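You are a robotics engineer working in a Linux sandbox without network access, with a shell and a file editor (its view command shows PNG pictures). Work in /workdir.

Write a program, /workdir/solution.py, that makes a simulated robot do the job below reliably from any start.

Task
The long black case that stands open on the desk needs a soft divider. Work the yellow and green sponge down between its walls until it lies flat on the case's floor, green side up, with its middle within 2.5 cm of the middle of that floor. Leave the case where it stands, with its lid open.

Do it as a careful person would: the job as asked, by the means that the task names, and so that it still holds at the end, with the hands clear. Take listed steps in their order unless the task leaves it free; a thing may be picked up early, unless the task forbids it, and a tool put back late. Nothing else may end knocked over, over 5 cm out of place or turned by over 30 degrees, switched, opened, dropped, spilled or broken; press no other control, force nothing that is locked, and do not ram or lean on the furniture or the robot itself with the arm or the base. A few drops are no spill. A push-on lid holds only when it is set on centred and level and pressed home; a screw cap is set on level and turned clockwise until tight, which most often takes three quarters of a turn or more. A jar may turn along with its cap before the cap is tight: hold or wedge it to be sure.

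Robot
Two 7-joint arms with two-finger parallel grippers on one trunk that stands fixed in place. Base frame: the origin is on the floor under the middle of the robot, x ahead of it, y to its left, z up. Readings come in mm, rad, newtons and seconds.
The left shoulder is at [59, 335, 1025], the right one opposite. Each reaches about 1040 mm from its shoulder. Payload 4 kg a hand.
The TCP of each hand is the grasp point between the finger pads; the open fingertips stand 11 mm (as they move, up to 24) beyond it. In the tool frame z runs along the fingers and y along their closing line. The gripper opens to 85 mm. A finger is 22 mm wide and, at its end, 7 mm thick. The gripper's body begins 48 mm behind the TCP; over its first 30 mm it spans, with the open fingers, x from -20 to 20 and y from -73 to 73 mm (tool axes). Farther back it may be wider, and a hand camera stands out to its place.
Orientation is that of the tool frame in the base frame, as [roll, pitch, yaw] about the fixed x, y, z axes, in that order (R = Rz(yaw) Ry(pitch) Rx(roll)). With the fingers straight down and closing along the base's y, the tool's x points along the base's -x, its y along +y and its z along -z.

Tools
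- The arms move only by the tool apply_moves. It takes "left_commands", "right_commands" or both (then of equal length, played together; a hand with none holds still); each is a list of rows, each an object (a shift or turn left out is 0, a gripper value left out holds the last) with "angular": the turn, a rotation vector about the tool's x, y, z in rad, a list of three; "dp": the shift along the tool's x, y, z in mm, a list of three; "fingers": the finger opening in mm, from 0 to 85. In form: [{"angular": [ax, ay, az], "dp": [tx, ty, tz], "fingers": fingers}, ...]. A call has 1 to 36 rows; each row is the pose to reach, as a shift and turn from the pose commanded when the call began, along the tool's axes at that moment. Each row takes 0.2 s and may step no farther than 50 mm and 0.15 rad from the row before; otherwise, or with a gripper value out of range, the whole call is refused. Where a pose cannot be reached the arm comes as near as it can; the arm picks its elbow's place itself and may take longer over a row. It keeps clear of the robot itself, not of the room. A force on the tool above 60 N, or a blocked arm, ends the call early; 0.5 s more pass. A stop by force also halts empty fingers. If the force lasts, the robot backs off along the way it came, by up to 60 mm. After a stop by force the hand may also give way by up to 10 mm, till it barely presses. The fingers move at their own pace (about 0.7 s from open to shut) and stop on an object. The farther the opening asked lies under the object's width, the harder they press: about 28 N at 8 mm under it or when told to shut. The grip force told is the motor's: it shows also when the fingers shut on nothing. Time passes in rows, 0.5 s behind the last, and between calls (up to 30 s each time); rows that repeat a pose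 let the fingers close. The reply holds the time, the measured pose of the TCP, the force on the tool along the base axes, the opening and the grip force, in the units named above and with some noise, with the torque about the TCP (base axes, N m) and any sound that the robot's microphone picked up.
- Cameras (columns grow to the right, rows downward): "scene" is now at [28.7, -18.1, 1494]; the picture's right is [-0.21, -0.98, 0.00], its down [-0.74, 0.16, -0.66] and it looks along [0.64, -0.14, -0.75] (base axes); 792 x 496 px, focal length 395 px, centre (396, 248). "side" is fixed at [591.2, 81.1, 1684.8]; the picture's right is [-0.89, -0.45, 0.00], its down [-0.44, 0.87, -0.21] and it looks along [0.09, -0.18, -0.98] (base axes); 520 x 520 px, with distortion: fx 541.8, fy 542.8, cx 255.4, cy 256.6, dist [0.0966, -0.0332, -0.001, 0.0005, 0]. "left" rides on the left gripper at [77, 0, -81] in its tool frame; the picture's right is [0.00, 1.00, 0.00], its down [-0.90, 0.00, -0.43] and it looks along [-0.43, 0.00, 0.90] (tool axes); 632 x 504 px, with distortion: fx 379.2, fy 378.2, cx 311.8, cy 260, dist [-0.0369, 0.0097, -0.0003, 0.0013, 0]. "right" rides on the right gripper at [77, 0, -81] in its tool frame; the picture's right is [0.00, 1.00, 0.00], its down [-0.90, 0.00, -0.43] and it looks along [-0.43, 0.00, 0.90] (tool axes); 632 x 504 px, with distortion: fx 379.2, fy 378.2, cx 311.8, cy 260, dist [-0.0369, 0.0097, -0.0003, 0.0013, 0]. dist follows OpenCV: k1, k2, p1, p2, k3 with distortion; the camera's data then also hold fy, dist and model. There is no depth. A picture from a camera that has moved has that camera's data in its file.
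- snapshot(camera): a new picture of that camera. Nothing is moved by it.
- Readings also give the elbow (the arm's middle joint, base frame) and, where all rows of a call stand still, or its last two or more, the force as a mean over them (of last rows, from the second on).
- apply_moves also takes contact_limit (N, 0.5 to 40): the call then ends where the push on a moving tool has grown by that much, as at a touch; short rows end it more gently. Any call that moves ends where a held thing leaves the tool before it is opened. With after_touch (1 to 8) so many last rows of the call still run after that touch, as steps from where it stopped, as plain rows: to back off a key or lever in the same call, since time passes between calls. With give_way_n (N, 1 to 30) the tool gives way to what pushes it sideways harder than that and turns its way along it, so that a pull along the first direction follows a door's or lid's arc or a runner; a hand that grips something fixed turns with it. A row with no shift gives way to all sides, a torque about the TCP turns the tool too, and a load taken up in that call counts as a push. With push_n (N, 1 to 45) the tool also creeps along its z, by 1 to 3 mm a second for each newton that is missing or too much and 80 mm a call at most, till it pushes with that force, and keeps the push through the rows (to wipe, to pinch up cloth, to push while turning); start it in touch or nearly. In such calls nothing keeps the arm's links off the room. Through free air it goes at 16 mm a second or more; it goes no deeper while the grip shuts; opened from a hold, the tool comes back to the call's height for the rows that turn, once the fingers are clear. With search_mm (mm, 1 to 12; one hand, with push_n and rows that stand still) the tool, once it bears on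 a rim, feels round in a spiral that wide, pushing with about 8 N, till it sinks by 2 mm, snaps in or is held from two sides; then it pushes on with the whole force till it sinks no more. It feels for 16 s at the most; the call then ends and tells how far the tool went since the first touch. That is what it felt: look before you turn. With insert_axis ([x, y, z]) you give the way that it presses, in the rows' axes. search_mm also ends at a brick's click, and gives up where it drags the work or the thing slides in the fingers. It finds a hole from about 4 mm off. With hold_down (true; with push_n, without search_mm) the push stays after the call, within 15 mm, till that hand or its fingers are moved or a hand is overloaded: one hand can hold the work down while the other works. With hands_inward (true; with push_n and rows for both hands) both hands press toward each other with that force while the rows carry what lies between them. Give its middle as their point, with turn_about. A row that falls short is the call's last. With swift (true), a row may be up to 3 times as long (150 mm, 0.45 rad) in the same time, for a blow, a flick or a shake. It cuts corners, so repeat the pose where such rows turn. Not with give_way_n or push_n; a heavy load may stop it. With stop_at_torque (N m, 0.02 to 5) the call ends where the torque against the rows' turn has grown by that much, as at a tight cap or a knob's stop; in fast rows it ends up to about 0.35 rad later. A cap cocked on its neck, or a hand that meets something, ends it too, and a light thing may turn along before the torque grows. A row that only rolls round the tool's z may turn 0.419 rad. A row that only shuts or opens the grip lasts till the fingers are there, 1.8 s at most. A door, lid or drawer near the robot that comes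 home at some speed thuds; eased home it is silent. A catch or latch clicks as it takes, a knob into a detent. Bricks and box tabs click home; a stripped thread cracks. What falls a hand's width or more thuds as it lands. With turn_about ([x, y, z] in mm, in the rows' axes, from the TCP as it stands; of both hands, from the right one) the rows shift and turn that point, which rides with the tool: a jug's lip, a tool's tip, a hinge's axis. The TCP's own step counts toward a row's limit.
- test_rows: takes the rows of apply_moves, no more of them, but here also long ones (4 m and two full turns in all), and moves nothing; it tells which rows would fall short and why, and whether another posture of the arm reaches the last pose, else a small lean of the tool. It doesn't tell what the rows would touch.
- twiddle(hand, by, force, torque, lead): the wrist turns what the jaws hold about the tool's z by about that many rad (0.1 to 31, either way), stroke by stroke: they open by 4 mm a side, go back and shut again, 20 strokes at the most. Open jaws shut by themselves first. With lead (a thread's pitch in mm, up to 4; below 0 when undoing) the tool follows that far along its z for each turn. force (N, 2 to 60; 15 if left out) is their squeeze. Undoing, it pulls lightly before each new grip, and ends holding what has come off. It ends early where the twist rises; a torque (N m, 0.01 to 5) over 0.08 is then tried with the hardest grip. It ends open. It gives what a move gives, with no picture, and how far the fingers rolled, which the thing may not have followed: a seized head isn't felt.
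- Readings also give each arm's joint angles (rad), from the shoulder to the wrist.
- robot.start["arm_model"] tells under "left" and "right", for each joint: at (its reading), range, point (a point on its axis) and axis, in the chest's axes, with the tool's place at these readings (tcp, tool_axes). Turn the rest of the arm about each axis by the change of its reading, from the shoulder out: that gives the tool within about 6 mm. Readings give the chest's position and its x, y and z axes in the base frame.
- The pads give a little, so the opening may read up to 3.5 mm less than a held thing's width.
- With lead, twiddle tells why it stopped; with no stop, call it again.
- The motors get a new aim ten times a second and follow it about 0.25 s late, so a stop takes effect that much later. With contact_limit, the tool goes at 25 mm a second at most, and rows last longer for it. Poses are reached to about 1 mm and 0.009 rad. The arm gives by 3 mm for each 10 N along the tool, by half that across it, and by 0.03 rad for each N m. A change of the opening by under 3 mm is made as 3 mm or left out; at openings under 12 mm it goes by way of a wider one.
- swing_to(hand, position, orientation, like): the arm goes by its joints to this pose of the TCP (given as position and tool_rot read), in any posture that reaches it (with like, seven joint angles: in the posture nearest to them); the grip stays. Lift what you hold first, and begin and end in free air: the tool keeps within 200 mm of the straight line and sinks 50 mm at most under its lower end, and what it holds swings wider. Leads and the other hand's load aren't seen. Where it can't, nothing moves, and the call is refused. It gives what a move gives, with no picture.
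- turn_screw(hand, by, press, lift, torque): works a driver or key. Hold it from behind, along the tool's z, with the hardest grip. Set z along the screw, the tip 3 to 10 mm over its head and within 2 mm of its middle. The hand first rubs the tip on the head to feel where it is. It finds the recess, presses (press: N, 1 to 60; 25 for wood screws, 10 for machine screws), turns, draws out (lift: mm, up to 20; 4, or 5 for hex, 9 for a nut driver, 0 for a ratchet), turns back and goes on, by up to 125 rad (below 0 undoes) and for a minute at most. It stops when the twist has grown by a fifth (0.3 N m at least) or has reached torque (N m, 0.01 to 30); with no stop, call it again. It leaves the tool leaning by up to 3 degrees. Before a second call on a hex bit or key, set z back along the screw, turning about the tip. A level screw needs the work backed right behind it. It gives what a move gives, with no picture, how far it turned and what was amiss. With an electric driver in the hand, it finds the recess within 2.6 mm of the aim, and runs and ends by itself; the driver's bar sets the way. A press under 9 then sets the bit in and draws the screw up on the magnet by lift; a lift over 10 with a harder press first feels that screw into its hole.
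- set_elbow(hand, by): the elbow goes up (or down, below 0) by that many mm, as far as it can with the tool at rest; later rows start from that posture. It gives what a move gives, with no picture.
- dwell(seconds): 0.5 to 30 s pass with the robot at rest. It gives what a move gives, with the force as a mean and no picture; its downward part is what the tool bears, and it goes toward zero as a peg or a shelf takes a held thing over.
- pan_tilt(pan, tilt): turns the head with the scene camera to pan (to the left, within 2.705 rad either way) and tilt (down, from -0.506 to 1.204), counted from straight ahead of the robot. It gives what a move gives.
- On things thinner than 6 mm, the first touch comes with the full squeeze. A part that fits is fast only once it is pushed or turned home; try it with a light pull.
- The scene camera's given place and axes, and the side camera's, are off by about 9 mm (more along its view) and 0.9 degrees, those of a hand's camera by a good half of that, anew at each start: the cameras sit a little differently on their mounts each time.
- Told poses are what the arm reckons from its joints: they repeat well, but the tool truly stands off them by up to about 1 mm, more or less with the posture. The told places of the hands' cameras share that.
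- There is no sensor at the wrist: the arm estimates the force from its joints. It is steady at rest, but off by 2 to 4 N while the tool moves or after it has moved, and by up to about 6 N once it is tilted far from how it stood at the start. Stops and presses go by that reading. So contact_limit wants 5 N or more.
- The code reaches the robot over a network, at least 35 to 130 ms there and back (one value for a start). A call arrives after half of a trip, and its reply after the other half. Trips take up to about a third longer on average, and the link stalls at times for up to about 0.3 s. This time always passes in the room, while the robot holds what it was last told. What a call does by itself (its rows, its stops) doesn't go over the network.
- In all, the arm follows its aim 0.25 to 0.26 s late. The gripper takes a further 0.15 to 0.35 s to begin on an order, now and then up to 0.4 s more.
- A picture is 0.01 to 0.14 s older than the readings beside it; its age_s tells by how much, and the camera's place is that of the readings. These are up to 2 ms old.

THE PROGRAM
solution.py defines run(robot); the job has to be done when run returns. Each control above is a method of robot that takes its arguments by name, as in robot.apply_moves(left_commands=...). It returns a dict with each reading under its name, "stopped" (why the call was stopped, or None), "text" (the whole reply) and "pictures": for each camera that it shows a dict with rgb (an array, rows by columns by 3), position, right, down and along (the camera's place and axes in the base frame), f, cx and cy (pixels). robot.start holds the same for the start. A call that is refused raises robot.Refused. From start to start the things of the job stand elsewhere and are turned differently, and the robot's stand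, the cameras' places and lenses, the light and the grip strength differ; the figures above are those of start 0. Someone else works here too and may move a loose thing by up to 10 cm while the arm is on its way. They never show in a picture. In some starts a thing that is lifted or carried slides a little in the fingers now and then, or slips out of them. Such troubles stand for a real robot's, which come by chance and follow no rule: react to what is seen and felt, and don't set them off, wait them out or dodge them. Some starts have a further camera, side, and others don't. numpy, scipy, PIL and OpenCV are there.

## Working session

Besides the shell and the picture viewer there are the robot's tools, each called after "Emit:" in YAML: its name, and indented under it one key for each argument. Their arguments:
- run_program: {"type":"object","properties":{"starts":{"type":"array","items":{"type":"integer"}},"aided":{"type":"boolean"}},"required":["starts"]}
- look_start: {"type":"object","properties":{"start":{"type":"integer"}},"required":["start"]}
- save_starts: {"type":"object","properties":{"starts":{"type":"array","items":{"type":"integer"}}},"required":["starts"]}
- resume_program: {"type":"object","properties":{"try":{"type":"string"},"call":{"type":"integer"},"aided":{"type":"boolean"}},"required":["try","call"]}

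Start 0 reads:
clock: 0.0
left_position: [494.9, 225.1, 1030.7]
left_tool_rot: [-3.142, 0.0, -3.142]
left_force: [0.0, 0.0, 0.0]
left_moment: [0.0, 0.0, 0.0]
left_gripper_width: 85.2
left_grasp_force: 0.0
left_joint angles: [-0.22, 0.431, -0.689, 1.464, 0.276, 1.346, 2.656]
left_elbow: [227.2, 374.0, 1409.1]
right_position: [478.2, -260.7, 1019.1]
right_tool_rot: [3.14, 0.002, 3.138]
right_force: [0.0, 0.0, 0.0]
right_moment: [0.0, 0.0, 0.0]
right_gripper_width: 85.2
right_grasp_force: 0.0
right_joint angles: [-0.623, 0.672, -1.386, 1.56, 0.661, 1.461, 2.342]
right_elbow: [262.2, -487.9, 1358.0]
chest position: [0.0, -0.1, 1024.7]
chest axes: [[1.0, -0.0002, 0.0], [0.0002, 1.0, 0.0], [0.0, 0.0, 1.0]]
head pan, tilt: [-0.211, 0.852]
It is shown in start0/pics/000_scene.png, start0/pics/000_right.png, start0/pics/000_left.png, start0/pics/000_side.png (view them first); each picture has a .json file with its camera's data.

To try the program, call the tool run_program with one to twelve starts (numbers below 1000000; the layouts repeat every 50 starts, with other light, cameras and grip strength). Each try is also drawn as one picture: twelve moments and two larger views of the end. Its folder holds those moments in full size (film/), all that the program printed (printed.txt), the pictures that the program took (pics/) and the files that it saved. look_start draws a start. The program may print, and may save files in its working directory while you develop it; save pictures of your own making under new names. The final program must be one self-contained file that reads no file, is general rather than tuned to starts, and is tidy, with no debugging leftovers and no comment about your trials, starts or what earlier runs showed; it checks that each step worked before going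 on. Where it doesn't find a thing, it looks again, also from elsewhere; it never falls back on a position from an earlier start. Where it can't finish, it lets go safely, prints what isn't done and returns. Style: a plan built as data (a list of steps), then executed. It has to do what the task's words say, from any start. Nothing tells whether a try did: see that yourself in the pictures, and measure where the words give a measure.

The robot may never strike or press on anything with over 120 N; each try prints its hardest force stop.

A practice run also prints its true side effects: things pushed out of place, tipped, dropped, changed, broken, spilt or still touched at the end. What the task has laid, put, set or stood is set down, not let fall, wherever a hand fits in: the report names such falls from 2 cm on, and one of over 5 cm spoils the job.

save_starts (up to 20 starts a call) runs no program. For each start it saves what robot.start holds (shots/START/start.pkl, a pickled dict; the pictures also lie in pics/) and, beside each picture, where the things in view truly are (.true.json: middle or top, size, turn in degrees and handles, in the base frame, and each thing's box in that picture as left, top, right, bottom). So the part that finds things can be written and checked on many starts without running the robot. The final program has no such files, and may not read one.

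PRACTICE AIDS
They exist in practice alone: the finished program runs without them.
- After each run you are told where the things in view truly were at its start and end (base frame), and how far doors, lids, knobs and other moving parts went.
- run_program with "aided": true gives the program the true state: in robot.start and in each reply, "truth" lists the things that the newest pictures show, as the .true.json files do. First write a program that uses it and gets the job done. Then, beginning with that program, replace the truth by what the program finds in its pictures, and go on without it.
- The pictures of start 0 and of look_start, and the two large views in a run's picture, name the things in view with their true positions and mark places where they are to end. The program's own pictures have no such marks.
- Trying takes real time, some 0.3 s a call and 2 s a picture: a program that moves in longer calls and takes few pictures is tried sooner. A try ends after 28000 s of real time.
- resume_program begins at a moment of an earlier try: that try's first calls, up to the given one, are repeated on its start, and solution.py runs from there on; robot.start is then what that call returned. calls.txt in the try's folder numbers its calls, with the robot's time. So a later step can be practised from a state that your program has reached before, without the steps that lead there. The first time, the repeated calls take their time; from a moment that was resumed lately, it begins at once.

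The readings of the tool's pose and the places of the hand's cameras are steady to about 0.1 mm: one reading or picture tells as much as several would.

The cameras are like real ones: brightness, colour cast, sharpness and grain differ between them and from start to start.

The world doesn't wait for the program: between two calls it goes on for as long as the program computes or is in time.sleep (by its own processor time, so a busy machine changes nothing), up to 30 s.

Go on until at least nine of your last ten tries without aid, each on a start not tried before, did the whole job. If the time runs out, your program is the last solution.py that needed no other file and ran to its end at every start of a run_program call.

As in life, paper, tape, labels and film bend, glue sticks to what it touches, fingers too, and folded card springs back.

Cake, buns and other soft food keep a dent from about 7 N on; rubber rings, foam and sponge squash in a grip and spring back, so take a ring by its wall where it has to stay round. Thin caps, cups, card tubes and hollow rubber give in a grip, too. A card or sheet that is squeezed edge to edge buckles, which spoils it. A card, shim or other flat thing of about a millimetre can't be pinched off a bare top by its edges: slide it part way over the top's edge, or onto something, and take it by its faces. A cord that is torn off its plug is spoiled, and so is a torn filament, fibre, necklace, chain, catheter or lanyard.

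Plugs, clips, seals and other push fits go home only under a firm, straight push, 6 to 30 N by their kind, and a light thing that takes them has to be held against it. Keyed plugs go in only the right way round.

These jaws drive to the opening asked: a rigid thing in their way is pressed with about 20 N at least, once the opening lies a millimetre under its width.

```bash
cd /workdir; ls -laR . | head -50; cat start0/pics/*.json; nproc; python3 -c "import cv2, numpy, scipy; print(cv2.__version__, numpy.__version__, scipy.__version__)"; pip list 2>/dev/null
```

```text
.:
total 16
drwxr-xr-x  4 agent agent 4096 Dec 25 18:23 .
drwxr-xr-x 22 root  root  4096 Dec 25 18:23 ..
drwxr-xr-x  2 agent agent 4096 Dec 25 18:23 pics
drwxr-xr-x  3 agent agent 4096 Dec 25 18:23 start0

./pics:
total 8
drwxr-xr-x 2 agent agent 4096 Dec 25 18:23 .
drwxr-xr-x 4 agent agent 4096 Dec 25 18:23 ..

./start0:
total 12
drwxr-xr-x 3 agent agent 4096 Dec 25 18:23 .
drwxr-xr-x 4 agent agent 4096 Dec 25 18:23 ..
drwxr-xr-x 2 agent agent 4096 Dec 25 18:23 pics

./start0/pics:
total 1796
drwxr-xr-x 2 agent agent   4096 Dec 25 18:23 .
drwxr-xr-x 3 agent agent   4096 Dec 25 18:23 ..
-rw-r--r-- 1 agent agent    274 Jan  1  1970 000_left.json
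-rw-r--r-- 1 agent agent 396362 Jan  1  1970 000_left.png
-rw-r--r-- 1 agent agent    274 Jan  1  1970 000_right.json
-rw-r--r-- 1 agent agent 396229 Jan  1  1970 000_right.png
-rw-r--r-- 1 agent agent    195 Jan  1  1970 000_scene.json
-rw-r--r-- 1 agent agent 612216 Jan  1  1970 000_scene.png
-rw-r--r-- 1 agent agent    273 Jan  1  1970 000_side.json
-rw-r--r-- 1 agent agent 405315 Jan  1  1970 000_side.png
{"position": [418.8, 225.9, 1112.6], "right": [0.0018, 1.0, -0.0013], "down": [0.9025, -0.0011, 0.4306], "along": [0.4306, -0.0019, -0.9025], "f": 379.2, "cx": 311.8, "cy": 260.0, "fy": 378.2, "dist": [-0.0369, 0.0097, -0.0003, 0.0013, 0], "model": "radial", "age_s": 0.036}{"position": [401.2, -259.9, 1100.6], "right": [0.0055, 1.0, 0.0006], "down": [0.9016, -0.0053, 0.4326], "along": [0.4326, -0.0018, -0.9016], "f": 379.2, "cx": 311.8, "cy": 260.0, "fy": 378.2, "dist": [-0.0369, 0.0097, -0.0003, 0.0013, 0], "model": "radial", "age_s": 0.018}{"position": [28.7, -18.1, 1494.0], "right": [-0.209, -0.9779, 0.0], "down": [-0.7353, 0.1571, -0.6593], "along": [0.6448, -0.1378, -0.7519], "f": 395.3, "cx": 396.0, "cy": 248.0, "age_s": 0.038}{"position": [591.2, 81.1, 1684.8], "right": [-0.8921, -0.4519, 0.0], "down": [-0.4422, 0.8729, -0.2062], "along": [0.0932, -0.1839, -0.9785], "f": 541.8, "cx": 255.4, "cy": 256.6, "fy": 542.8, "dist": [0.0966, -0.0332, -0.001, 0.0005, 0], "model": "radial", "age_s": 0.04}2
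4.12.0 2.3.5 1.16.1
```

View /workdir/start0/pics/000_scene.png

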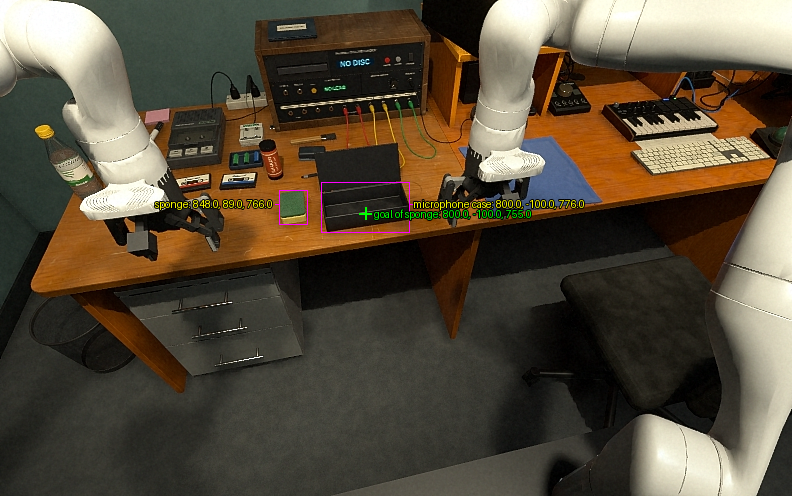

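View /workdir/start0/pics/000_right.png

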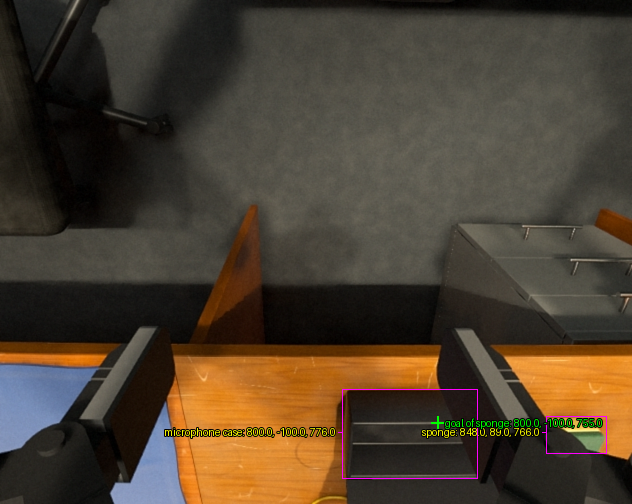

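View /workdir/start0/pics/000_left.png

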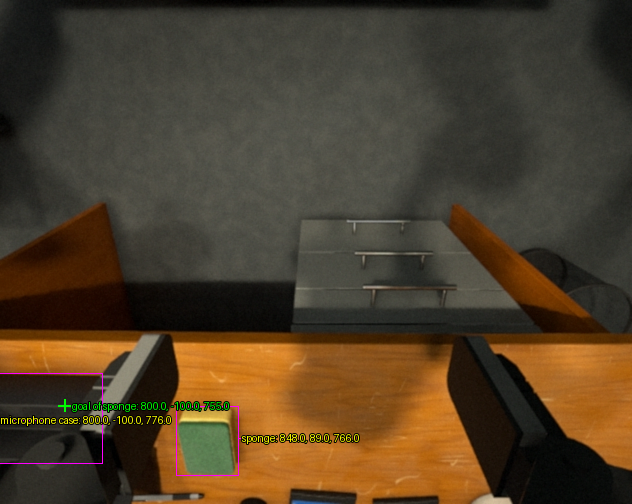

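View /workdir/start0/pics/000_side.png

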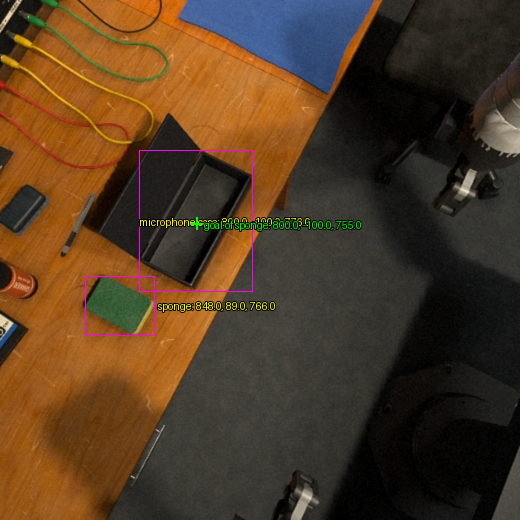

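Emit:
save_starts:
  starts: [0,1,2,3,4,5,6,7,8,9,10,11,12,13,14,15,16,17,18,19]

```text
shots/0: start.pkl, pics/000_scene.true.json, pics/000_right.true.json, pics/000_left.true.json, pics/000_side.true.json
shots/1: start.pkl, pics/000_scene.true.json, pics/000_right.true.json, pics/000_left.true.json, pics/000_side.true.json
shots/2: start.pkl, pics/000_scene.true.json, pics/000_right.true.json, pics/000_left.true.json, pics/000_side.true.json
shots/3: start.pkl, pics/000_scene.true.json, pics/000_right.true.json, pics/000_left.true.json, pics/000_side.true.json
shots/4: start.pkl, pics/000_scene.true.json, pics/000_right.true.json, pics/000_left.true.json, pics/000_side.true.json
shots/5: start.pkl, pics/000_scene.true.json, pics/000_right.true.json, pics/000_left.true.json, pics/000_side.true.json
shots/6: start.pkl, pics/000_scene.true.json, pics/000_right.true.json, pics/000_left.true.json, pics/000_side.true.json
shots/7: start.pkl, pics/000_scene.true.json, pics/000_right.true.json, pics/000_left.true.json, pics/000_side.true.json
shots/8: start.pkl, pics/000_scene.true.json, pics/000_right.true.json, pics/000_left.true.json, pics/000_side.true.json
shots/9: start.pkl, pics/000_scene.true.json, pics/000_right.true.json, pics/000_left.true.json, pics/000_side.true.json
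shots/10: start.pkl, pics/000_scene.true.json, pics/000_right.true.json, pics/000_left.true.json, pics/000_side.true.json
shots/11: start.pkl, pics/000_scene.true.json, pics/000_right.true.json, pics/000_left.true.json, pics/000_side.true.json
shots/12: start.pkl, pics/000_scene.true.json, pics/000_right.true.json, pics/000_left.true.json, pics/000_side.true.json
shots/13: start.pkl, pics/000_scene.true.json, pics/000_right.true.json, pics/000_left.true.json, pics/000_side.true.json
shots/14: start.pkl, pics/000_scene.true.json, pics/000_right.true.json, pics/000_left.true.json, pics/000_side.true.json
shots/15: start.pkl, pics/000_scene.true.json, pics/000_right.true.json, pics/000_left.true.json, pics/000_side.true.json
shots/16: start.pkl, pics/000_scene.true.json, pics/000_right.true.json, pics/000_left.true.json, pics/000_side.true.json
shots/17: start.pkl, pics/000_scene.true.json, pics/000_right.true.json, pics/000_left.true.json, pics/000_side.true.json
shots/18: start.pkl, pics/000_scene.true.json, pics/000_right.true.json, pics/000_left.true.json, pics/000_side.true.json
shots/19: start.pkl, pics/000_scene.true.json, pics/000_right.true.json, pics/000_left.true.json, pics/000_side.true.json
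```

```bash
cd /workdir; ls shots/0 shots/0/pics; cat shots/0/pics/*.true.json; python3 -c "
import pickle
d=pickle.load(open('shots/0/start.pkl','rb'))
for k,v in d.items():
    if k=='pictures':
        for c,p in v.items(): print(c,{a:(b if a!='rgb' else b.shape) for a,b in p.items()})
    else: print(k,':',v)
"
```

```text
shots/0:
pics
start.pkl

shots/0/pics:
000_left.json
000_left.png
000_left.true.json
000_right.json
000_right.png
000_right.true.json
000_scene.json
000_scene.png
000_scene.true.json
000_side.json
000_side.png
000_side.true.json
{"time_s": 0.0, "things": [{"name": "sponge", "centre": [848.0, 89.0, 766.0], "corners": [[893.0, 59.0, 779.0], [893.0, 119.0, 753.0], [803.0, 119.0, 753.0], [803.0, 59.0, 753.0]], "top_z": 782.0, "box": [176, 406, 238, 475]}, {"name": "microphone case inside", "top": [800.0, -100.0, 755.0], "size": [210.0, 90.0], "yaw": -90.0}, {"name": "microphone case", "centre": [800.0, -100.0, 776.0], "size": [220.0, 100.0, 52.0], "yaw": -90.0, "tilt": 0, "foot_top_z": [750.0, 802.0], "box": [-18, 373, 102, 463]}]}{"time_s": 0.0, "things": [{"name": "sponge", "centre": [848.0, 89.0, 766.0], "corners": [[893.0, 59.0, 779.0], [893.0, 119.0, 753.0], [803.0, 119.0, 753.0], [803.0, 59.0, 753.0]], "top_z": 782.0, "box": [546, 416, 606, 453]}, {"name": "microphone case inside", "top": [800.0, -100.0, 755.0], "size": [210.0, 90.0], "yaw": -90.0}, {"name": "microphone case", "centre": [800.0, -100.0, 776.0], "size": [220.0, 100.0, 52.0], "yaw": -90.0, "tilt": 0, "foot_top_z": [750.0, 802.0], "box": [342, 389, 477, 478]}]}{"time_s": 0.0, "things": [{"name": "sponge", "centre": [848.0, 89.0, 766.0], "corners": [[893.0, 59.0, 779.0], [893.0, 119.0, 753.0], [803.0, 119.0, 753.0], [803.0, 59.0, 753.0]], "top_z": 782.0, "box": [279, 190, 307, 224]},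 {"name": "microphone case inside", "top": [800.0, -100.0, 755.0], "size": [210.0, 90.0], "yaw": -90.0}, {"name": "microphone case", "centre": [800.0, -100.0, 776.0], "size": [220.0, 100.0, 52.0], "yaw": -90.0, "tilt": 0, "foot_top_z": [750.0, 802.0], "box": [321, 182, 409, 232]}]}{"time_s": 0.0, "things": [{"name": "sponge", "centre": [848.0, 89.0, 766.0], "corners": [[893.0, 59.0, 779.0], [893.0, 119.0, 753.0], [803.0, 119.0, 753.0], [803.0, 59.0, 753.0]], "top_z": 782.0, "box": [85, 276, 154, 335]}, {"name": "microphone case inside", "top": [800.0, -100.0, 755.0], "size": [210.0, 90.0], "yaw": -90.0}, {"name": "microphone case", "centre": [800.0, -100.0, 776.0], "size": [220.0, 100.0, 52.0], "yaw": -90.0, "tilt": 0, "foot_top_z": [750.0, 802.0], "box": [139, 150, 252, 291]}]}stopped : None
text : clock: 0.0
left_position: [494.9, 225.1, 1030.7]
left_tool_rot: [-3.142, 0.0, -3.142]
left_force: [0.0, 0.0, 0.0]
left_moment: [0.0, 0.0, 0.0]
left_gripper_width: 85.2
left_grasp_force: 0.0
left_joint angles: [-0.22, 0.431, -0.689, 1.464, 0.276, 1.346, 2.656]
left_elbow: [227.2, 374.0, 1409.1]
right_position: [478.2, -260.7, 1019.1]
right_tool_rot: [3.14, 0.002, 3.138]
right_force: [0.0, 0.0, 0.0]
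right_moment: [0.0, 0.0, 0.0]
right_gripper_width: 85.2
right_grasp_force: 0.0
right_joint angles: [-0.623, 0.672, -1.386, 1.56, 0.661, 1.461, 2.342]
right_elbow: [262.2, -487.9, 1358.0]
chest position: [0.0, -0.1, 1024.7]
chest axes: [[1.0, -0.0002, 0.0], [0.0002, 1.0, 0.0], [0.0, 0.0, 1.0]]
head pan, tilt: [-0.211, 0.852]
clock : 0.0
left_position : [494.9, 225.1, 1030.7]
left_tool_rot : [-3.142, 0.0, -3.142]
left_force : [0.0, 0.0, 0.0]
left_moment : [0.0, 0.0, 0.0]
left_gripper_width : 85.2
left_grasp_force : 0.0
left_joint angles : [-0.22, 0.431, -0.689, 1.464, 0.276, 1.346, 2.656]
left_elbow : [227.2, 374.0, 1409.1]
right_position : [478.2, -260.7, 1019.1]
right_tool_rot : [3.14, 0.002, 3.138]
right_force : [0.0, 0.0, 0.0]
right_moment : [0.0, 0.0, 0.0]
right_gripper_width : 85.2
right_grasp_force : 0.0
right_joint angles : [-0.623, 0.672, -1.386, 1.56, 0.661, 1.461, 2.342]
right_elbow : [262.2, -487.9, 1358.0]
chest position : [0.0, -0.1, 1024.7]
chest axes : [[1.0, -0.0002, 0.0], [0.0002, 1.0, 0.0], [0.0, 0.0, 1.0]]
head pan, tilt : [-0.211, 0.852]
scene {'position': array([  28.7,  -18.1, 1494. ]), 'right': array([-0.209 , -0.9779,  0.    ]), 'down': array([-0.7353,  0.1571, -0.6593]), 'along': array([ 0.6448, -0.1378, -0.7519]), 'f': 395.3, 'cx': 396.0, 'cy': 248.0, 'age_s': 0.038, 'rgb': (496, 792, 3)}
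right {'position': array([ 401.2, -259.9, 1100.6]), 'right': array([5.5e-03, 1.0e+00, 6.0e-04]), 'down': array([ 0.9016, -0.0053,  0.4326]), 'along': array([ 0.4326, -0.0018, -0.9016]), 'f': 379.2, 'cx': 311.8, 'cy': 260.0, 'fy': 378.2, 'dist': array([-0.0369,  0.0097, -0.0003,  0.0013,  0.    ]), 'model': 'radial', 'age_s': 0.018, 'rgb': (504, 632, 3)}
left {'position': array([ 418.8,  225.9, 1112.6]), 'right': array([ 0.0018,  1.    , -0.0013]), 'down': array([ 0.9025, -0.0011,  0.4306]), 'along': array([ 0.4306, -0.0019, -0.9025]), 'f': 379.2, 'cx': 311.8, 'cy': 260.0, 'fy': 378.2, 'dist': array([-0.0369,  0.0097, -0.0003,  0.0013,  0.    ]), 'model': 'radial', 'age_s': 0.036, 'rgb': (504, 632, 3)}
side {'position': array([ 591.2,   81.1, 1684.8]), 'right': array([-0.8921, -0.4519,  0.    ]), 'down': array([-0.4422,  0.8729, -0.2062]), 'along': array([ 0.0932, -0.1839, -0.9785]), 'f': 541.8, 'cx': 255.4, 'cy': 256.6, 'fy': 542.8, 'dist': array([ 0.0966, -0.0332, -0.001 ,  0.0005,  0.    ]), 'model': 'radial', 'age_s': 0.04, 'rgb': (520, 520, 3)}
arm_model : {'left': {'at': [-0.22061, 0.43127, -0.68993, 1.46398, 0.27646, 1.34478, 2.65552], 'range': [[-3.05433, 3.05433], [-2.19911, 2.19911], [-3.05433, 3.05433], [0.03491, 2.53073], [-3.05433, 3.05433], [-2.04204, 2.04204], [-3.05433, 3.05433]], 'point': [[60.0, 330.0, -128.4], [58.8, 335.2, 0.0], [143.3, 360.7, 191.1], [226.6, 374.4, 383.9], [403.7, 273.8, 339.0], [494.9, 225.4, 315.2], [494.8, 225.3, 147.8]], 'axis': [[0.0, 0.0, -1.0], [-0.2188, 0.9758, 0.0], [0.408, 0.0915, 0.9084], [0.3954, 0.8791, -0.2661], [0.8617, -0.4554, -0.2238], [0.4672, 0.8842, -0.0001], [0.0001, -0.0002, -1.0]], 'slides': [False, False, False, False, False, False, False], 'tcp': [494.8, 225.2, 5.7], 'tool_axes': [[-1.0, 0.0001, -0.0001], [0.0001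, 1.0, -0.0002], [0.0001, -0.0002, -1.0]]}, 'right': {'at': [-0.62291, 0.67125, -1.38544, 1.56102, 0.66235, 1.46084, 2.34206], 'range': [[-3.05433, 3.05433], [-2.19911, 2.19911], [-3.05433, 3.05433], [0.03491, 2.53073], [-3.05433, 3.05433], [-2.04204, 2.04204], [-3.05433, 3.05433]], 'point': [[60.0, -330.0, -128.4], [56.9, -334.4, 0.0], [159.4, -415.9, 164.7], [262.4, -488.4, 333.4], [404.1, -336.5, 315.0], [477.6, -261.1, 303.7], [477.8, -260.7, 136.2]], 'axis': [[0.0, 0.0, 1.0], [0.5834, 0.8122, 0.0], [-0.5051, 0.3628, -0.7831], [-0.5176, 0.5987, 0.6113], [-0.6956, -0.7105, 0.1069], [-0.7146, 0.6996, -0.0002], [-0.0021, -0.0018, 1.0]], 'slides': [False, False, False, False, False, False, False], 'tcp': [478.1, -260.4, -5.8], 'tool_axes': [[-1.0, 0.0036, -0.0021], [0.0036, 1.0, 0.0019], [0.0021, 0.0018, -1.0]]}}
```

```bash
cd /workdir; python3 -c "
import json,pickle,glob
import numpy as np
for s in range(20):
    d=pickle.load(open(f'shots/{s}/start.pkl','rb'))
    T={}
    for f in glob.glob(f'shots/{s}/pics/*.true.json'):
        for t in json.load(open(f))['things']: T[t['name']]=t
    print(s,list(d['pictures']),d['left_position'],d['right_position'],d['head pan, tilt'],d['chest position'])
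    for k,t in T.items():
        t=dict(t);t.pop('box',0);t.pop('name');print('    ',k,t)
"
python3 -c "
from PIL import Image
for k in range(2):
    W=Image.new('RGB',(500*4,330*3))
    for i in range(10):
        s=k*10+i
        im=Image.open(f'/workdir/shots/{s}/pics/000_scene.png').convert('RGB')
        W.paste(im.resize((500,int(500*im.height/im.width))),((i%4)*500,(i//4)*330))
    W.save(f'/tmp/m{k}.png')
"
```

```text
0 ['scene', 'right', 'left', 'side'] [494.9, 225.1, 1030.7] [478.2, -260.7, 1019.1] [-0.211, 0.852] [0.0, -0.1, 1024.7]
     sponge {'centre': [848.0, 89.0, 766.0], 'corners': [[893.0, 59.0, 779.0], [893.0, 119.0, 753.0], [803.0, 119.0, 753.0], [803.0, 59.0, 753.0]], 'top_z': 782.0}
     microphone case inside {'top': [800.0, -100.0, 755.0], 'size': [210.0, 90.0], 'yaw': -90.0}
     microphone case {'centre': [800.0, -100.0, 776.0], 'size': [220.0, 100.0, 52.0], 'yaw': -90.0, 'tilt': 0, 'foot_top_z': [750.0, 802.0]}
1 ['scene', 'right', 'left', 'side'] [483.8, 246.4, 1059.3] [443.6, -121.9, 1076.4] [0.143, 0.904] [-0.1, -0.0, 1024.7]
     sponge {'centre': [802.0, 162.0, 766.0], 'corners': [[847.0, 132.0, 779.0], [847.0, 192.0, 753.0], [757.0, 192.0, 753.0], [757.0, 132.0, 753.0]], 'top_z': 782.0}
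     microphone case inside {'top': [850.0, -100.0, 755.0], 'size': [210.0, 90.0], 'yaw': -90.0}
2 ['scene', 'right', 'left', 'side'] [498.6, 216.2, 1047.3] [526.0, -256.7, 990.8] [-0.017, 0.922] [0.0, 0.1, 1024.9]
     sponge {'centre': [768.0, 81.0, 766.0], 'corners': [[813.0, 51.0, 779.0], [813.0, 111.0, 753.0], [723.0, 111.0, 753.0], [723.0, 51.0, 753.0]], 'top_z': 782.0}
     microphone case inside {'top': [800.0, -150.0, 755.0], 'size': [210.0, 90.0], 'yaw': -90.0}
     microphone case {'centre': [800.0, -150.0, 776.0], 'size': [220.0, 100.0, 52.0], 'yaw': -90.0, 'tilt': 0, 'foot_top_z': [750.0, 802.0]}
     microphone case lid {'centre': [875.0, -150.0, 848.0], 'handles': [[896.0, -150.0, 894.0]], 'moves': 'turns', 'axis': [0.0, 1.0, 0.0], 'pivot': [850.0, -150.0, 802.0], 'now': 115.0, 'shut_open': [0.0, 115.0]}
3 ['scene', 'right', 'left', 'side'] [482.7, 249.6, 1039.6] [508.7, -192.5, 997.4] [0.37, 0.696] [-0.0, -0.1, 1024.6]
     sponge {'centre': [763.0, 197.0, 766.0], 'corners': [[808.0, 167.0, 779.0], [808.0, 227.0, 753.0], [718.0, 227.0, 753.0], [718.0, 167.0, 753.0]], 'top_z': 782.0}
     microphone case inside {'top': [800.0, -50.0, 755.0], 'size': [210.0, 90.0], 'yaw': -90.0}
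     microphone case {'centre': [800.0, -50.0, 776.0], 'size': [220.0, 100.0, 52.0], 'yaw': -90.0, 'tilt': 0, 'foot_top_z': [750.0, 802.0]}
     microphone case lid {'centre': [875.0, -50.0, 848.0], 'handles': [[896.0, -50.0, 894.0]], 'moves': 'turns', 'axis': [0.0, 1.0, 0.0], 'pivot': [850.0, -50.0, 802.0], 'now': 115.0, 'shut_open': [0.0, 115.0]}
4 ['scene', 'right', 'left', 'side'] [504.0, 203.0, 989.6] [506.9, -194.2, 993.3] [-0.154, 0.983] [-0.0, -0.0, 1024.8]
     sponge {'centre': [750.0, 111.0, 766.0], 'corners': [[795.0, 81.0, 779.0], [795.0, 141.0, 753.0], [705.0, 141.0, 753.0], [705.0, 81.0, 753.0]], 'top_z': 782.0}
     microphone case inside {'top': [750.0, -100.0, 755.0], 'size': [210.0, 90.0], 'yaw': -90.0}
     microphone case {'centre': [750.0, -100.0, 776.0], 'size': [220.0, 100.0, 52.0], 'yaw': -90.0, 'tilt': 0, 'foot_top_z': [750.0, 802.0]}
     microphone case lid {'centre': [825.0, -100.0, 848.0], 'handles': [[846.0, -100.0, 894.0]], 'moves': 'turns', 'axis': [0.0, 1.0, 0.0], 'pivot': [800.0, -100.0, 802.0], 'now': 115.0, 'shut_open': [0.0, 115.0]}
5 ['scene', 'right', 'left', 'side'] [439.7, 135.5, 1053.3] [483.0, -249.8, 1018.7] [0.18, 0.805] [-0.2, 0.0, 1024.8]
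     sponge {'centre': [779.0, 96.0, 766.0], 'corners': [[824.0, 66.0, 779.0], [824.0, 126.0, 753.0], [734.0, 126.0, 753.0], [734.0, 66.0, 753.0]], 'top_z': 782.0}
     microphone case inside {'top': [750.0, -100.0, 755.0], 'size': [210.0, 90.0], 'yaw': -90.0}
     microphone case {'centre': [750.0, -100.0, 776.0], 'size': [220.0, 100.0, 52.0], 'yaw': -90.0, 'tilt': 0, 'foot_top_z': [750.0, 802.0]}
     microphone case lid {'centre': [825.0, -100.0, 848.0], 'handles': [[846.0, -100.0, 894.0]], 'moves': 'turns', 'axis': [0.0, 1.0, 0.0], 'pivot': [800.0, -100.0, 802.0], 'now': 115.0, 'shut_open': [0.0, 115.0]}
6 ['scene', 'right', 'left', 'side'] [440.3, 133.1, 1056.2] [508.5, -192.2, 991.6] [-0.047, 0.991] [0.1, -0.1, 1024.9]
     sponge {'centre': [709.0, 91.0, 766.0], 'corners': [[754.0, 61.0, 779.0], [754.0, 121.0, 753.0], [664.0, 121.0, 753.0], [664.0, 61.0, 753.0]], 'top_z': 782.0}
     microphone case inside {'top': [750.0, -100.0, 755.0], 'size': [210.0, 90.0], 'yaw': -90.0}
     microphone case {'centre': [750.0, -100.0, 776.0], 'size': [220.0, 100.0, 52.0], 'yaw': -90.0, 'tilt': 0, 'foot_top_z': [750.0, 802.0]}
     microphone case lid {'centre': [825.0, -100.0, 848.0], 'handles': [[846.0, -100.0, 894.0]], 'moves': 'turns', 'axis': [0.0, 1.0, 0.0], 'pivot': [800.0, -100.0, 802.0], 'now': 115.0, 'shut_open': [0.0, 115.0]}
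7 ['scene', 'right', 'left', 'side'] [468.5, 275.2, 1008.8] [438.1, -138.5, 1047.5] [0.141, 0.932] [0.1, 0.2, 1024.8]
     sponge {'centre': [738.0, 208.0, 766.0], 'corners': [[783.0, 178.0, 779.0], [783.0, 238.0, 753.0], [693.0, 238.0, 753.0], [693.0, 178.0, 753.0]], 'top_z': 782.0}
     microphone case inside {'top': [750.0, -50.0, 755.0], 'size': [210.0, 90.0], 'yaw': -90.0}
     microphone case {'centre': [750.0, -50.0, 776.0], 'size': [220.0, 100.0, 52.0], 'yaw': -90.0, 'tilt': 0, 'foot_top_z': [750.0, 802.0]}
     microphone case lid {'centre': [825.0, -50.0, 848.0], 'handles': [[846.0, -50.0, 894.0]], 'moves': 'turns', 'axis': [0.0, 1.0, 0.0], 'pivot': [800.0, -50.0, 802.0], 'now': 115.0, 'shut_open': [0.0, 115.0]}
8 ['scene', 'right', 'left', 'side'] [498.4, 215.9, 985.9] [447.9, -107.3, 1073.5] [0.269, 0.782] [-0.1, -0.4, 1024.8]
     sponge {'centre': [715.0, 182.0, 766.0], 'corners': [[760.0, 152.0, 779.0], [760.0, 212.0, 753.0], [670.0, 212.0, 753.0], [670.0, 152.0, 753.0]], 'top_z': 782.0}
     microphone case inside {'top': [750.0, -50.0, 755.0], 'size': [210.0, 90.0], 'yaw': -90.0}
     microphone case {'centre': [750.0, -50.0, 776.0], 'size': [220.0, 100.0, 52.0], 'yaw': -90.0, 'tilt': 0, 'foot_top_z': [750.0, 802.0]}
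     microphone case lid {'centre': [825.0, -50.0, 848.0], 'handles': [[846.0, -50.0, 894.0]], 'moves': 'turns', 'axis': [0.0, 1.0, 0.0], 'pivot': [800.0, -50.0, 802.0], 'now': 115.0, 'shut_open': [0.0, 115.0]}
9 ['scene', 'right', 'left', 'side'] [491.3, 232.3, 1045.5] [526.5, -134.5, 1013.8] [-0.182, 0.967] [-0.1, -0.0, 1024.7]
     sponge {'centre': [728.0, 130.0, 766.0], 'corners': [[773.0, 100.0, 779.0], [773.0, 160.0, 753.0], [683.0, 160.0, 753.0], [683.0, 100.0, 753.0]], 'top_z': 782.0}
     microphone case inside {'top': [750.0, -50.0, 755.0], 'size': [210.0, 90.0], 'yaw': -90.0}
     microphone case {'centre': [750.0, -50.0, 776.0], 'size': [220.0, 100.0, 52.0], 'yaw': -90.0, 'tilt': 0, 'foot_top_z': [750.0, 802.0]}
     microphone case lid {'centre': [825.0, -50.0, 848.0], 'handles': [[846.0, -50.0, 894.0]], 'moves': 'turns', 'axis': [0.0, 1.0, 0.0], 'pivot': [800.0, -50.0, 802.0], 'now': 115.0, 'shut_open': [0.0, 115.0]}
10 ['scene', 'right', 'left', 'side'] [431.2, 159.2, 1080.8] [419.3, -188.9, 1068.2] [-0.321, 0.696] [-0.0, -0.1, 1024.9]
     sponge {'centre': [860.0, 54.0, 766.0], 'corners': [[905.0, 24.0, 779.0], [905.0, 84.0, 753.0], [815.0, 84.0, 753.0], [815.0, 24.0, 753.0]], 'top_z': 782.0}
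     microphone case inside {'top': [850.0, -150.0, 755.0], 'size': [210.0, 90.0], 'yaw': -90.0}
11 ['scene', 'right', 'left', 'side'] [410.3, 206.5, 1081.7] [528.6, -125.9, 1024.6] [0.119, 0.857] [-0.0, -0.1, 1024.8]
     sponge {'centre': [814.0, 180.0, 766.0], 'corners': [[859.0, 150.0, 779.0], [859.0, 210.0, 753.0], [769.0, 210.0, 753.0], [769.0, 150.0, 753.0]], 'top_z': 782.0}
     microphone case inside {'top': [800.0, -50.0, 755.0], 'size': [210.0, 90.0], 'yaw': -90.0}
     microphone case {'centre': [800.0, -50.0, 776.0], 'size': [220.0, 100.0, 52.0], 'yaw': -90.0, 'tilt': 0, 'foot_top_z': [750.0, 802.0]}
     microphone case lid {'centre': [875.0, -50.0, 848.0], 'handles': [[896.0, -50.0, 894.0]], 'moves': 'turns', 'axis': [0.0, 1.0, 0.0], 'pivot': [850.0, -50.0, 802.0], 'now': 115.0, 'shut_open': [0.0, 115.0]}
12 ['scene', 'right', 'left', 'side'] [492.8, 229.5, 998.8] [503.9, -202.9, 1055.6] [-0.377, 0.801] [-0.0, 0.2, 1024.9]
     sponge {'centre': [863.0, 51.0, 766.0], 'corners': [[908.0, 21.0, 779.0], [908.0, 81.0, 753.0], [818.0, 81.0, 753.0], [818.0, 21.0, 753.0]], 'top_z': 782.0}
     microphone case inside {'top': [850.0, -150.0, 755.0], 'size': [210.0, 90.0], 'yaw': -90.0}
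13 ['scene', 'right', 'left', 'side'] [430.4, 163.1, 1054.8] [439.0, -136.8, 1081.3] [0.012, 0.73] [0.1, -0.0, 1024.8]
     sponge {'centre': [758.0, 142.0, 766.0], 'corners': [[803.0, 112.0, 779.0], [803.0, 172.0, 753.0], [713.0, 172.0, 753.0], [713.0, 112.0, 753.0]], 'top_z': 782.0}
     microphone case inside {'top': [800.0, -50.0, 755.0], 'size': [210.0, 90.0], 'yaw': -90.0}
14 ['scene', 'right', 'left', 'side'] [439.3, 136.4, 1075.7] [478.4, -258.3, 1054.5] [0.222, 0.969] [0.1, -0.1, 1024.8]
     sponge {'centre': [770.0, 91.0, 766.0], 'corners': [[815.0, 61.0, 779.0], [815.0, 121.0, 753.0], [725.0, 121.0, 753.0], [725.0, 61.0, 753.0]], 'top_z': 782.0}
     microphone case inside {'top': [750.0, -100.0, 755.0], 'size': [210.0, 90.0], 'yaw': -90.0}
     microphone case {'centre': [750.0, -100.0, 776.0], 'size': [220.0, 100.0, 52.0], 'yaw': -90.0, 'tilt': 0, 'foot_top_z': [750.0, 802.0]}
     microphone case lid {'centre': [825.0, -100.0, 848.0], 'handles': [[846.0, -100.0, 894.0]], 'moves': 'turns', 'axis': [0.0, 1.0, 0.0], 'pivot': [800.0, -100.0, 802.0], 'now': 115.0, 'shut_open': [0.0, 115.0]}
15 ['scene', 'right', 'left', 'side'] [502.6, 205.7, 1002.5] [509.7, -188.8, 1025.4] [-0.15, 0.677] [-0.1, -0.1, 1024.8]
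     sponge {'centre': [722.0, 99.0, 766.0], 'corners': [[767.0, 69.0, 779.0], [767.0, 129.0, 753.0], [677.0, 129.0, 753.0], [677.0, 69.0, 753.0]], 'top_z': 782.0}
     microphone case inside {'top': [750.0, -100.0, 755.0], 'size': [210.0, 90.0], 'yaw': -90.0}
     microphone case {'centre': [750.0, -100.0, 776.0], 'size': [220.0, 100.0, 52.0], 'yaw': -90.0, 'tilt': 0, 'foot_top_z': [750.0, 802.0]}
     microphone case lid {'centre': [825.0, -100.0, 848.0], 'handles': [[846.0, -100.0, 894.0]], 'moves': 'turns', 'axis': [0.0, 1.0, 0.0], 'pivot': [800.0, -100.0, 802.0], 'now': 115.0, 'shut_open': [0.0, 115.0]}
16 ['scene', 'right', 'left', 'side'] [549.6, 301.8, 979.5] [500.1, -214.0, 1007.3] [0.096, 0.639] [0.0, -0.1, 1024.7]
     sponge {'centre': [739.0, 118.0, 766.0], 'corners': [[784.0, 88.0, 779.0], [784.0, 148.0, 753.0], [694.0, 148.0, 753.0], [694.0, 88.0, 753.0]], 'top_z': 782.0}
     microphone case inside {'top': [750.0, -100.0, 755.0], 'size': [210.0, 90.0], 'yaw': -90.0}
     microphone case {'centre': [750.0, -100.0, 776.0], 'size': [220.0, 100.0, 52.0], 'yaw': -90.0, 'tilt': 0, 'foot_top_z': [750.0, 802.0]}
     microphone case lid {'centre': [825.0, -100.0, 848.0], 'handles': [[846.0, -100.0, 894.0]], 'moves': 'turns', 'axis': [0.0, 1.0, 0.0], 'pivot': [800.0, -100.0, 802.0], 'now': 115.0, 'shut_open': [0.0, 115.0]}
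17 ['scene', 'right', 'left', 'side'] [425.0, 175.2, 1071.8] [494.2, -226.7, 1032.3] [-0.354, 0.97] [0.1, 0.1, 1024.7]
     sponge {'centre': [798.0, 117.0, 766.0], 'corners': [[843.0, 87.0, 779.0], [843.0, 147.0, 753.0], [753.0, 147.0, 753.0], [753.0, 87.0, 753.0]], 'top_z': 782.0}
     microphone case inside {'top': [800.0, -50.0, 755.0], 'size': [210.0, 90.0], 'yaw': -90.0}
     microphone case {'centre': [800.0, -50.0, 776.0], 'size': [220.0, 100.0, 52.0], 'yaw': -90.0, 'tilt': 0, 'foot_top_z': [750.0, 802.0]}
18 ['scene', 'right', 'left', 'side'] [485.1, 245.5, 996.6] [483.9, -247.5, 1061.3] [-0.394, 0.972] [-0.0, 0.1, 1024.8]
     sponge {'centre': [864.0, 64.0, 766.0], 'corners': [[909.0, 34.0, 779.0], [909.0, 94.0, 753.0], [819.0, 94.0, 753.0], [819.0, 34.0, 753.0]], 'top_z': 782.0}
     microphone case inside {'top': [850.0, -100.0, 755.0], 'size': [210.0, 90.0], 'yaw': -90.0}
19 ['scene', 'right', 'left', 'side'] [503.0, 205.6, 1054.2] [517.7, -166.7, 995.9] [-0.269, 0.885] [0.0, 0.0, 1024.9]
     sponge {'centre': [765.0, 123.0, 766.0], 'corners': [[810.0, 93.0, 779.0], [810.0, 153.0, 753.0], [720.0, 153.0, 753.0], [720.0, 93.0, 753.0]], 'top_z': 782.0}
     microphone case inside {'top': [800.0, -100.0, 755.0], 'size': [210.0, 90.0], 'yaw': -90.0}
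     microphone case {'centre': [800.0, -100.0, 776.0], 'size': [220.0, 100.0, 52.0], 'yaw': -90.0, 'tilt': 0, 'foot_top_z': [750.0, 802.0]}
     microphone case lid {'centre': [875.0, -100.0, 848.0], 'handles': [[896.0, -100.0, 894.0]], 'moves': 'turns', 'axis': [0.0, 1.0, 0.0], 'pivot': [850.0, -100.0, 802.0], 'now': 115.0, 'shut_open': [0.0, 115.0]}
```

View /tmp/m0.png

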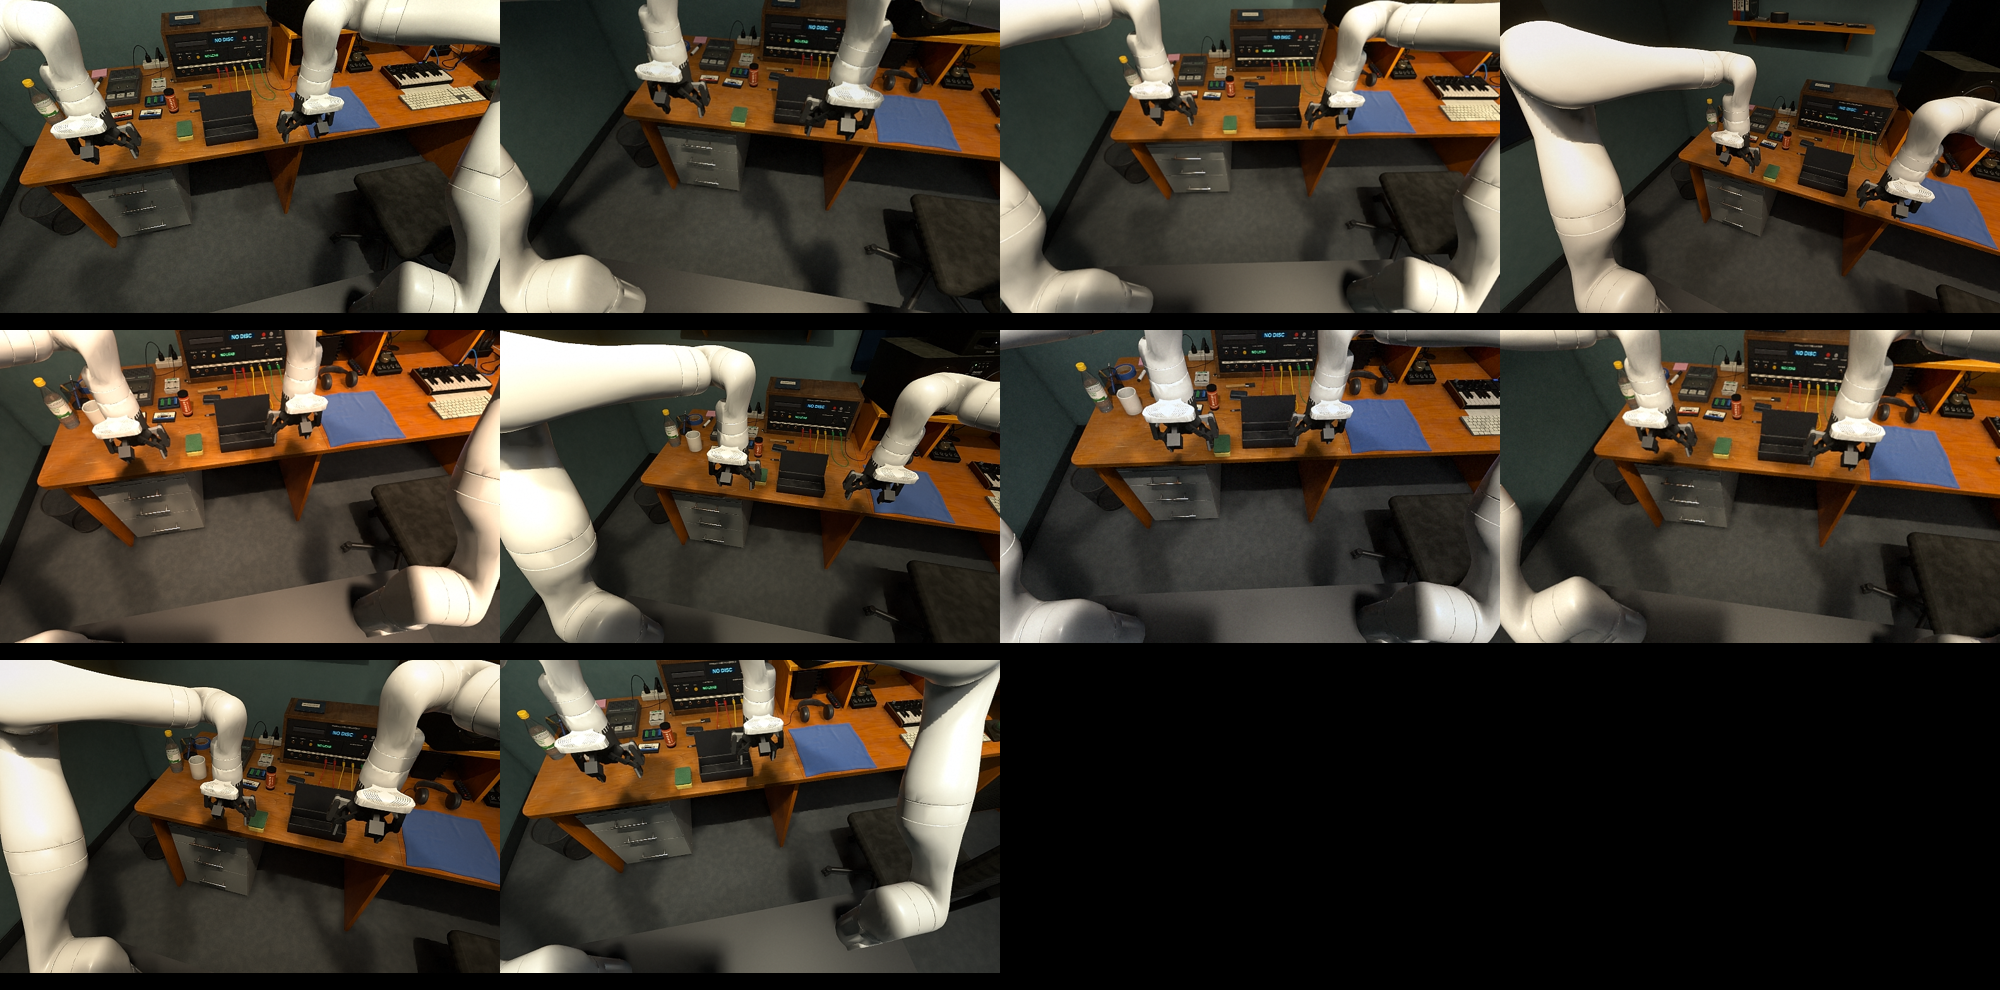

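```bash
mkdir -p /workdir/dev; cd /workdir; cat > dev/lib.py <<'EOF'
import numpy as np, cv2, pickle
from scipy.spatial.transform import Rotation as Rot
DOWN = np.diag([-1.0, 1.0, -1.0])
def Rz(a): return Rot.from_euler('z', a).as_matrix()
def Ry(a): return Rot.from_euler('y', a).as_matrix()
def Rx(a): return Rot.from_euler('x', a).as_matrix()
class Bot:
    def __init__(s, robot):
        s.r = robot; s.last = robot.start; s.truth = {}; s.note(robot.start); s.n=0
    def note(s, rep):
        if 'left_position' in rep: s.last = rep
        for t in rep.get('truth', []) or []:
            s.truth[t['name']] = t
        return rep
    def pose(s, h):
        return np.array(s.last[h+'_position'], float), Rot.from_euler('xyz', s.last[h+'_tool_rot']).as_matrix()
    def go(s, h, p, R=None, fingers=None, step=40, astep=0.12, hold=0, **kw):
        p0, R0 = s.pose(h)
        if R is None: R = R0
        d = R0.T @ (np.array(p, float) - p0); a = Rot.from_matrix(R0.T @ R).as_rotvec()
        n = int(max(1, np.ceil(np.linalg.norm(d)/step), np.ceil(np.linalg.norm(a)/astep)))
        n = min(n, 36-hold)
        rows = []
        for i in list(range(1, n+1)) + [n]*hold:
            row = {'dp': list(d*i/n), 'angular': list(a*i/n)}
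            if fingers is not None: row['fingers'] = fingers
            rows.append(row)
        rep = s.note(s.r.apply_moves(**{h+'_commands': rows}, **kw))
        s.show(h, rep)
        return rep
    def grip(s, h, w, n=1):
        rep = s.note(s.r.apply_moves(**{h+'_commands': [{'fingers': w}]*n})); s.show(h, rep); return rep
    def show(s, h, rep):
        print('t %.1f'%rep['clock'], h, rep[h+'_position'], rep[h+'_tool_rot'], 'F', rep[h+'_force'], 'w', rep[h+'_gripper_width'], rep[h+'_grasp_force'], rep['stopped'], list(rep.get('pictures', {})))
    def snap(s, cam):
        rep = s.note(s.r.snapshot(camera=cam))
        return rep['pictures'][cam]
EOF
cat > dev/e1.py <<'EOF'
def run(robot):
    b = Bot(robot)
    print(robot.start['truth'])
    sp = np.array(b.truth['sponge']['centre']); c = np.array(b.truth['microphone case inside']['top'])
    rep=b.go('right', [450,-380,1050], DOWN)
    print(rep['text']); print(rep.keys())
    for p,R in [([sp[0]-20, sp[1], 950], DOWN), ([sp[0], sp[1], 850], DOWN), ([sp[0]-20, sp[1], 960], DOWN),([c[0]-20, c[1], 960], DOWN), ([c[0]-10, c[1], 880], DOWN), ([c[0]+40, c[1], 960], Ry(0.35)@DOWN)]:
        b.go('left', p, R)
        b.snap('left')
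    rep=robot.snapshot(camera='left'); print(rep['text'], rep.keys())
    b.snap('scene')
EOF
cat dev/lib.py dev/e1.py > solution.py
```

```text
(no output)
```

Emit:
run_program:
  starts: [0]
  aided: true

```text
start 0: the program ran to its end; ended at 9 s after 15 calls; force stops 0; side effects: none; picture: runs/002_start0/film.png
truly, at the start (base frame, mm): sponge middle [848.0, 89.0, 766.0]; microphone case inside top [800.0, -100.0, 755.0], turned -90.0 degrees; microphone case middle [800.0, -100.0, 776.0], turned -90.0 degrees
truly, at the end (base frame, mm): sponge middle [848.0, 89.0, 766.0]; microphone case inside top [800.0, -100.0, 755.0], turned -90.0 degrees; microphone case lid middle [875.0, -100.0, 848.0], turned to 115.0 degrees (shut 0.0, open 115.0); microphone case middle [800.0, -100.0, 776.0], turned -90.0 degrees; percussion shaker middle [1015.0, 135.0, 805.0], turned -90.0 degrees; touch stylus middle [990.0, -1.0, 754.0], turned -85.0 degrees; cassette middle [1005.0, 240.0, 755.0], turned -96.0 degrees; screen cleaning pad middle [1085.0, 20.0, 764.0], turned -98.0 degrees; rechargeable battery middle [1100.0, 189.0, 761.0], turned 0.0 degrees; rechargeable battery middle [1100.0, 218.0, 761.0], turned 0.0 degrees; cassette middle [1020.0, 370.0, 755.0], turned -86.0 degrees; battery tray middle [1100.0, 220.0, 758.0], turned -90.0 degrees; rechargeable battery middle [1100.0, 250.0, 761.0], turned 0.0 degrees
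truly, parts that move: microphone case lid turns from 0 (shut) to 115 (open) degrees: 115 at the start, 115 to 115 on the way, 115 at the end
[{'name': 'sponge', 'centre': [848.0, 89.0, 766.0], 'corners': [[893.0, 59.0, 779.0], [893.0, 119.0, 753.0], [803.0, 119.0, 753.0], [803.0, 59.0, 753.0]], 'top_z': 782.0}, {'name': 'microphone case inside', 'top': [800.0, -100.0, 755.0], 'size': [210.0, 90.0], 'yaw': -90.0}, {'name': 'microphone case', 'centre': [800.0, -100.0, 776.0], 'size': [220.0, 100.0, 52.0], 'yaw': -90.0, 'tilt': 0, 'foot_top_z': [750.0, 802.0]}]
t 1.4 right [449.5, -379.9, 1050.2] [3.137, 0.005, 3.138] F [0.2, 1.3, -0.2] w 85.2 0.2 None []
clock: 1.4
left_position: [494.9, 225.2, 1030.6]
left_tool_rot: [-3.142, 0.0, -3.142]
left_force: [-0.3, -1.3, -0.6]
left_moment: [0.2, -0.1, 0.0]
left_gripper_width: 85.2
left_grasp_force: 0.0
left_joint angles: [-0.22, 0.431, -0.689, 1.464, 0.276, 1.346, 2.656]
left_elbow: [227.2, 374.0, 1409.1]
right_position: [449.5, -379.9, 1050.2]
right_tool_rot: [3.137, 0.005, 3.138]
right_force: [0.2, 1.3, -0.2]
right_moment: [-0.07, 0.0, 0.03]
right_gripper_width: 85.2
right_grasp_force: 0.2
right_joint angles: [-1.018, 0.642, -1.534, 1.583, 0.639, 1.532, 2.606]
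right_elbow: [179.8, -546.1, 1365.9]
right joints allow a turn about the tool's z of: [6.283, -0.873]
chest position: [0.0, -0.1, 1024.7]
chest axes: [[1.0, 0.0, 0.0], [0.0, 1.0, 0.0], [0.0, 0.0, 1.0]]
head pan, tilt: [-0.211, 0.852]
dict_keys(['stopped', 'text', 'clock', 'left_position', 'left_tool_rot', 'left_force', 'left_moment', 'left_gripper_width', 'left_grasp_force', 'left_joint angles', 'left_elbow', 'right_position', 'right_tool_rot', 'right_force', 'right_moment', 'right_gripper_width', 'right_grasp_force', 'right_joint angles', 'right_elbow', "right joints allow a turn about the tool's z of", 'chest position', 'chest axes', 'head pan, tilt', 'truth', 'pictures'])
t 3.9 left [719.2, 132.4, 975.5] [-3.14, 0.002, 3.14] F [0.2, -0.4, 0.1] w 85.2 0.0 None []
t 5.0 left [723.2, 132.4, 970.5] [-3.14, 0.009, 3.141] F [-0.7, -0.6, -0.6] w 85.2 0.1 None []
t 6.0 left [723.8, 131.0, 970.4] [-3.138, 0.011, 3.141] F [-0.5, -1.3, -0.7] w 85.2 0.1 None []
t 7.1 left [723.8, 126.7, 969.2] [-3.138, 0.014, -3.141] F [0.3, -0.4, -0.1] w 85.2 0.1 None []
t 8.1 left [725.0, 120.7, 966.5] [-3.135, 0.019, -3.14] F [0.0, -0.4, 0.0] w 85.2 0.1 None []
t 9.0 left [724.6, 119.8, 966.7] [-3.135, 0.019, -3.14] F [0.1, -0.7, 0.4] w 85.2 0.1 None []
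taken dict_keys(['stopped', 'text', 'taken', 'truth', 'pictures'])
```

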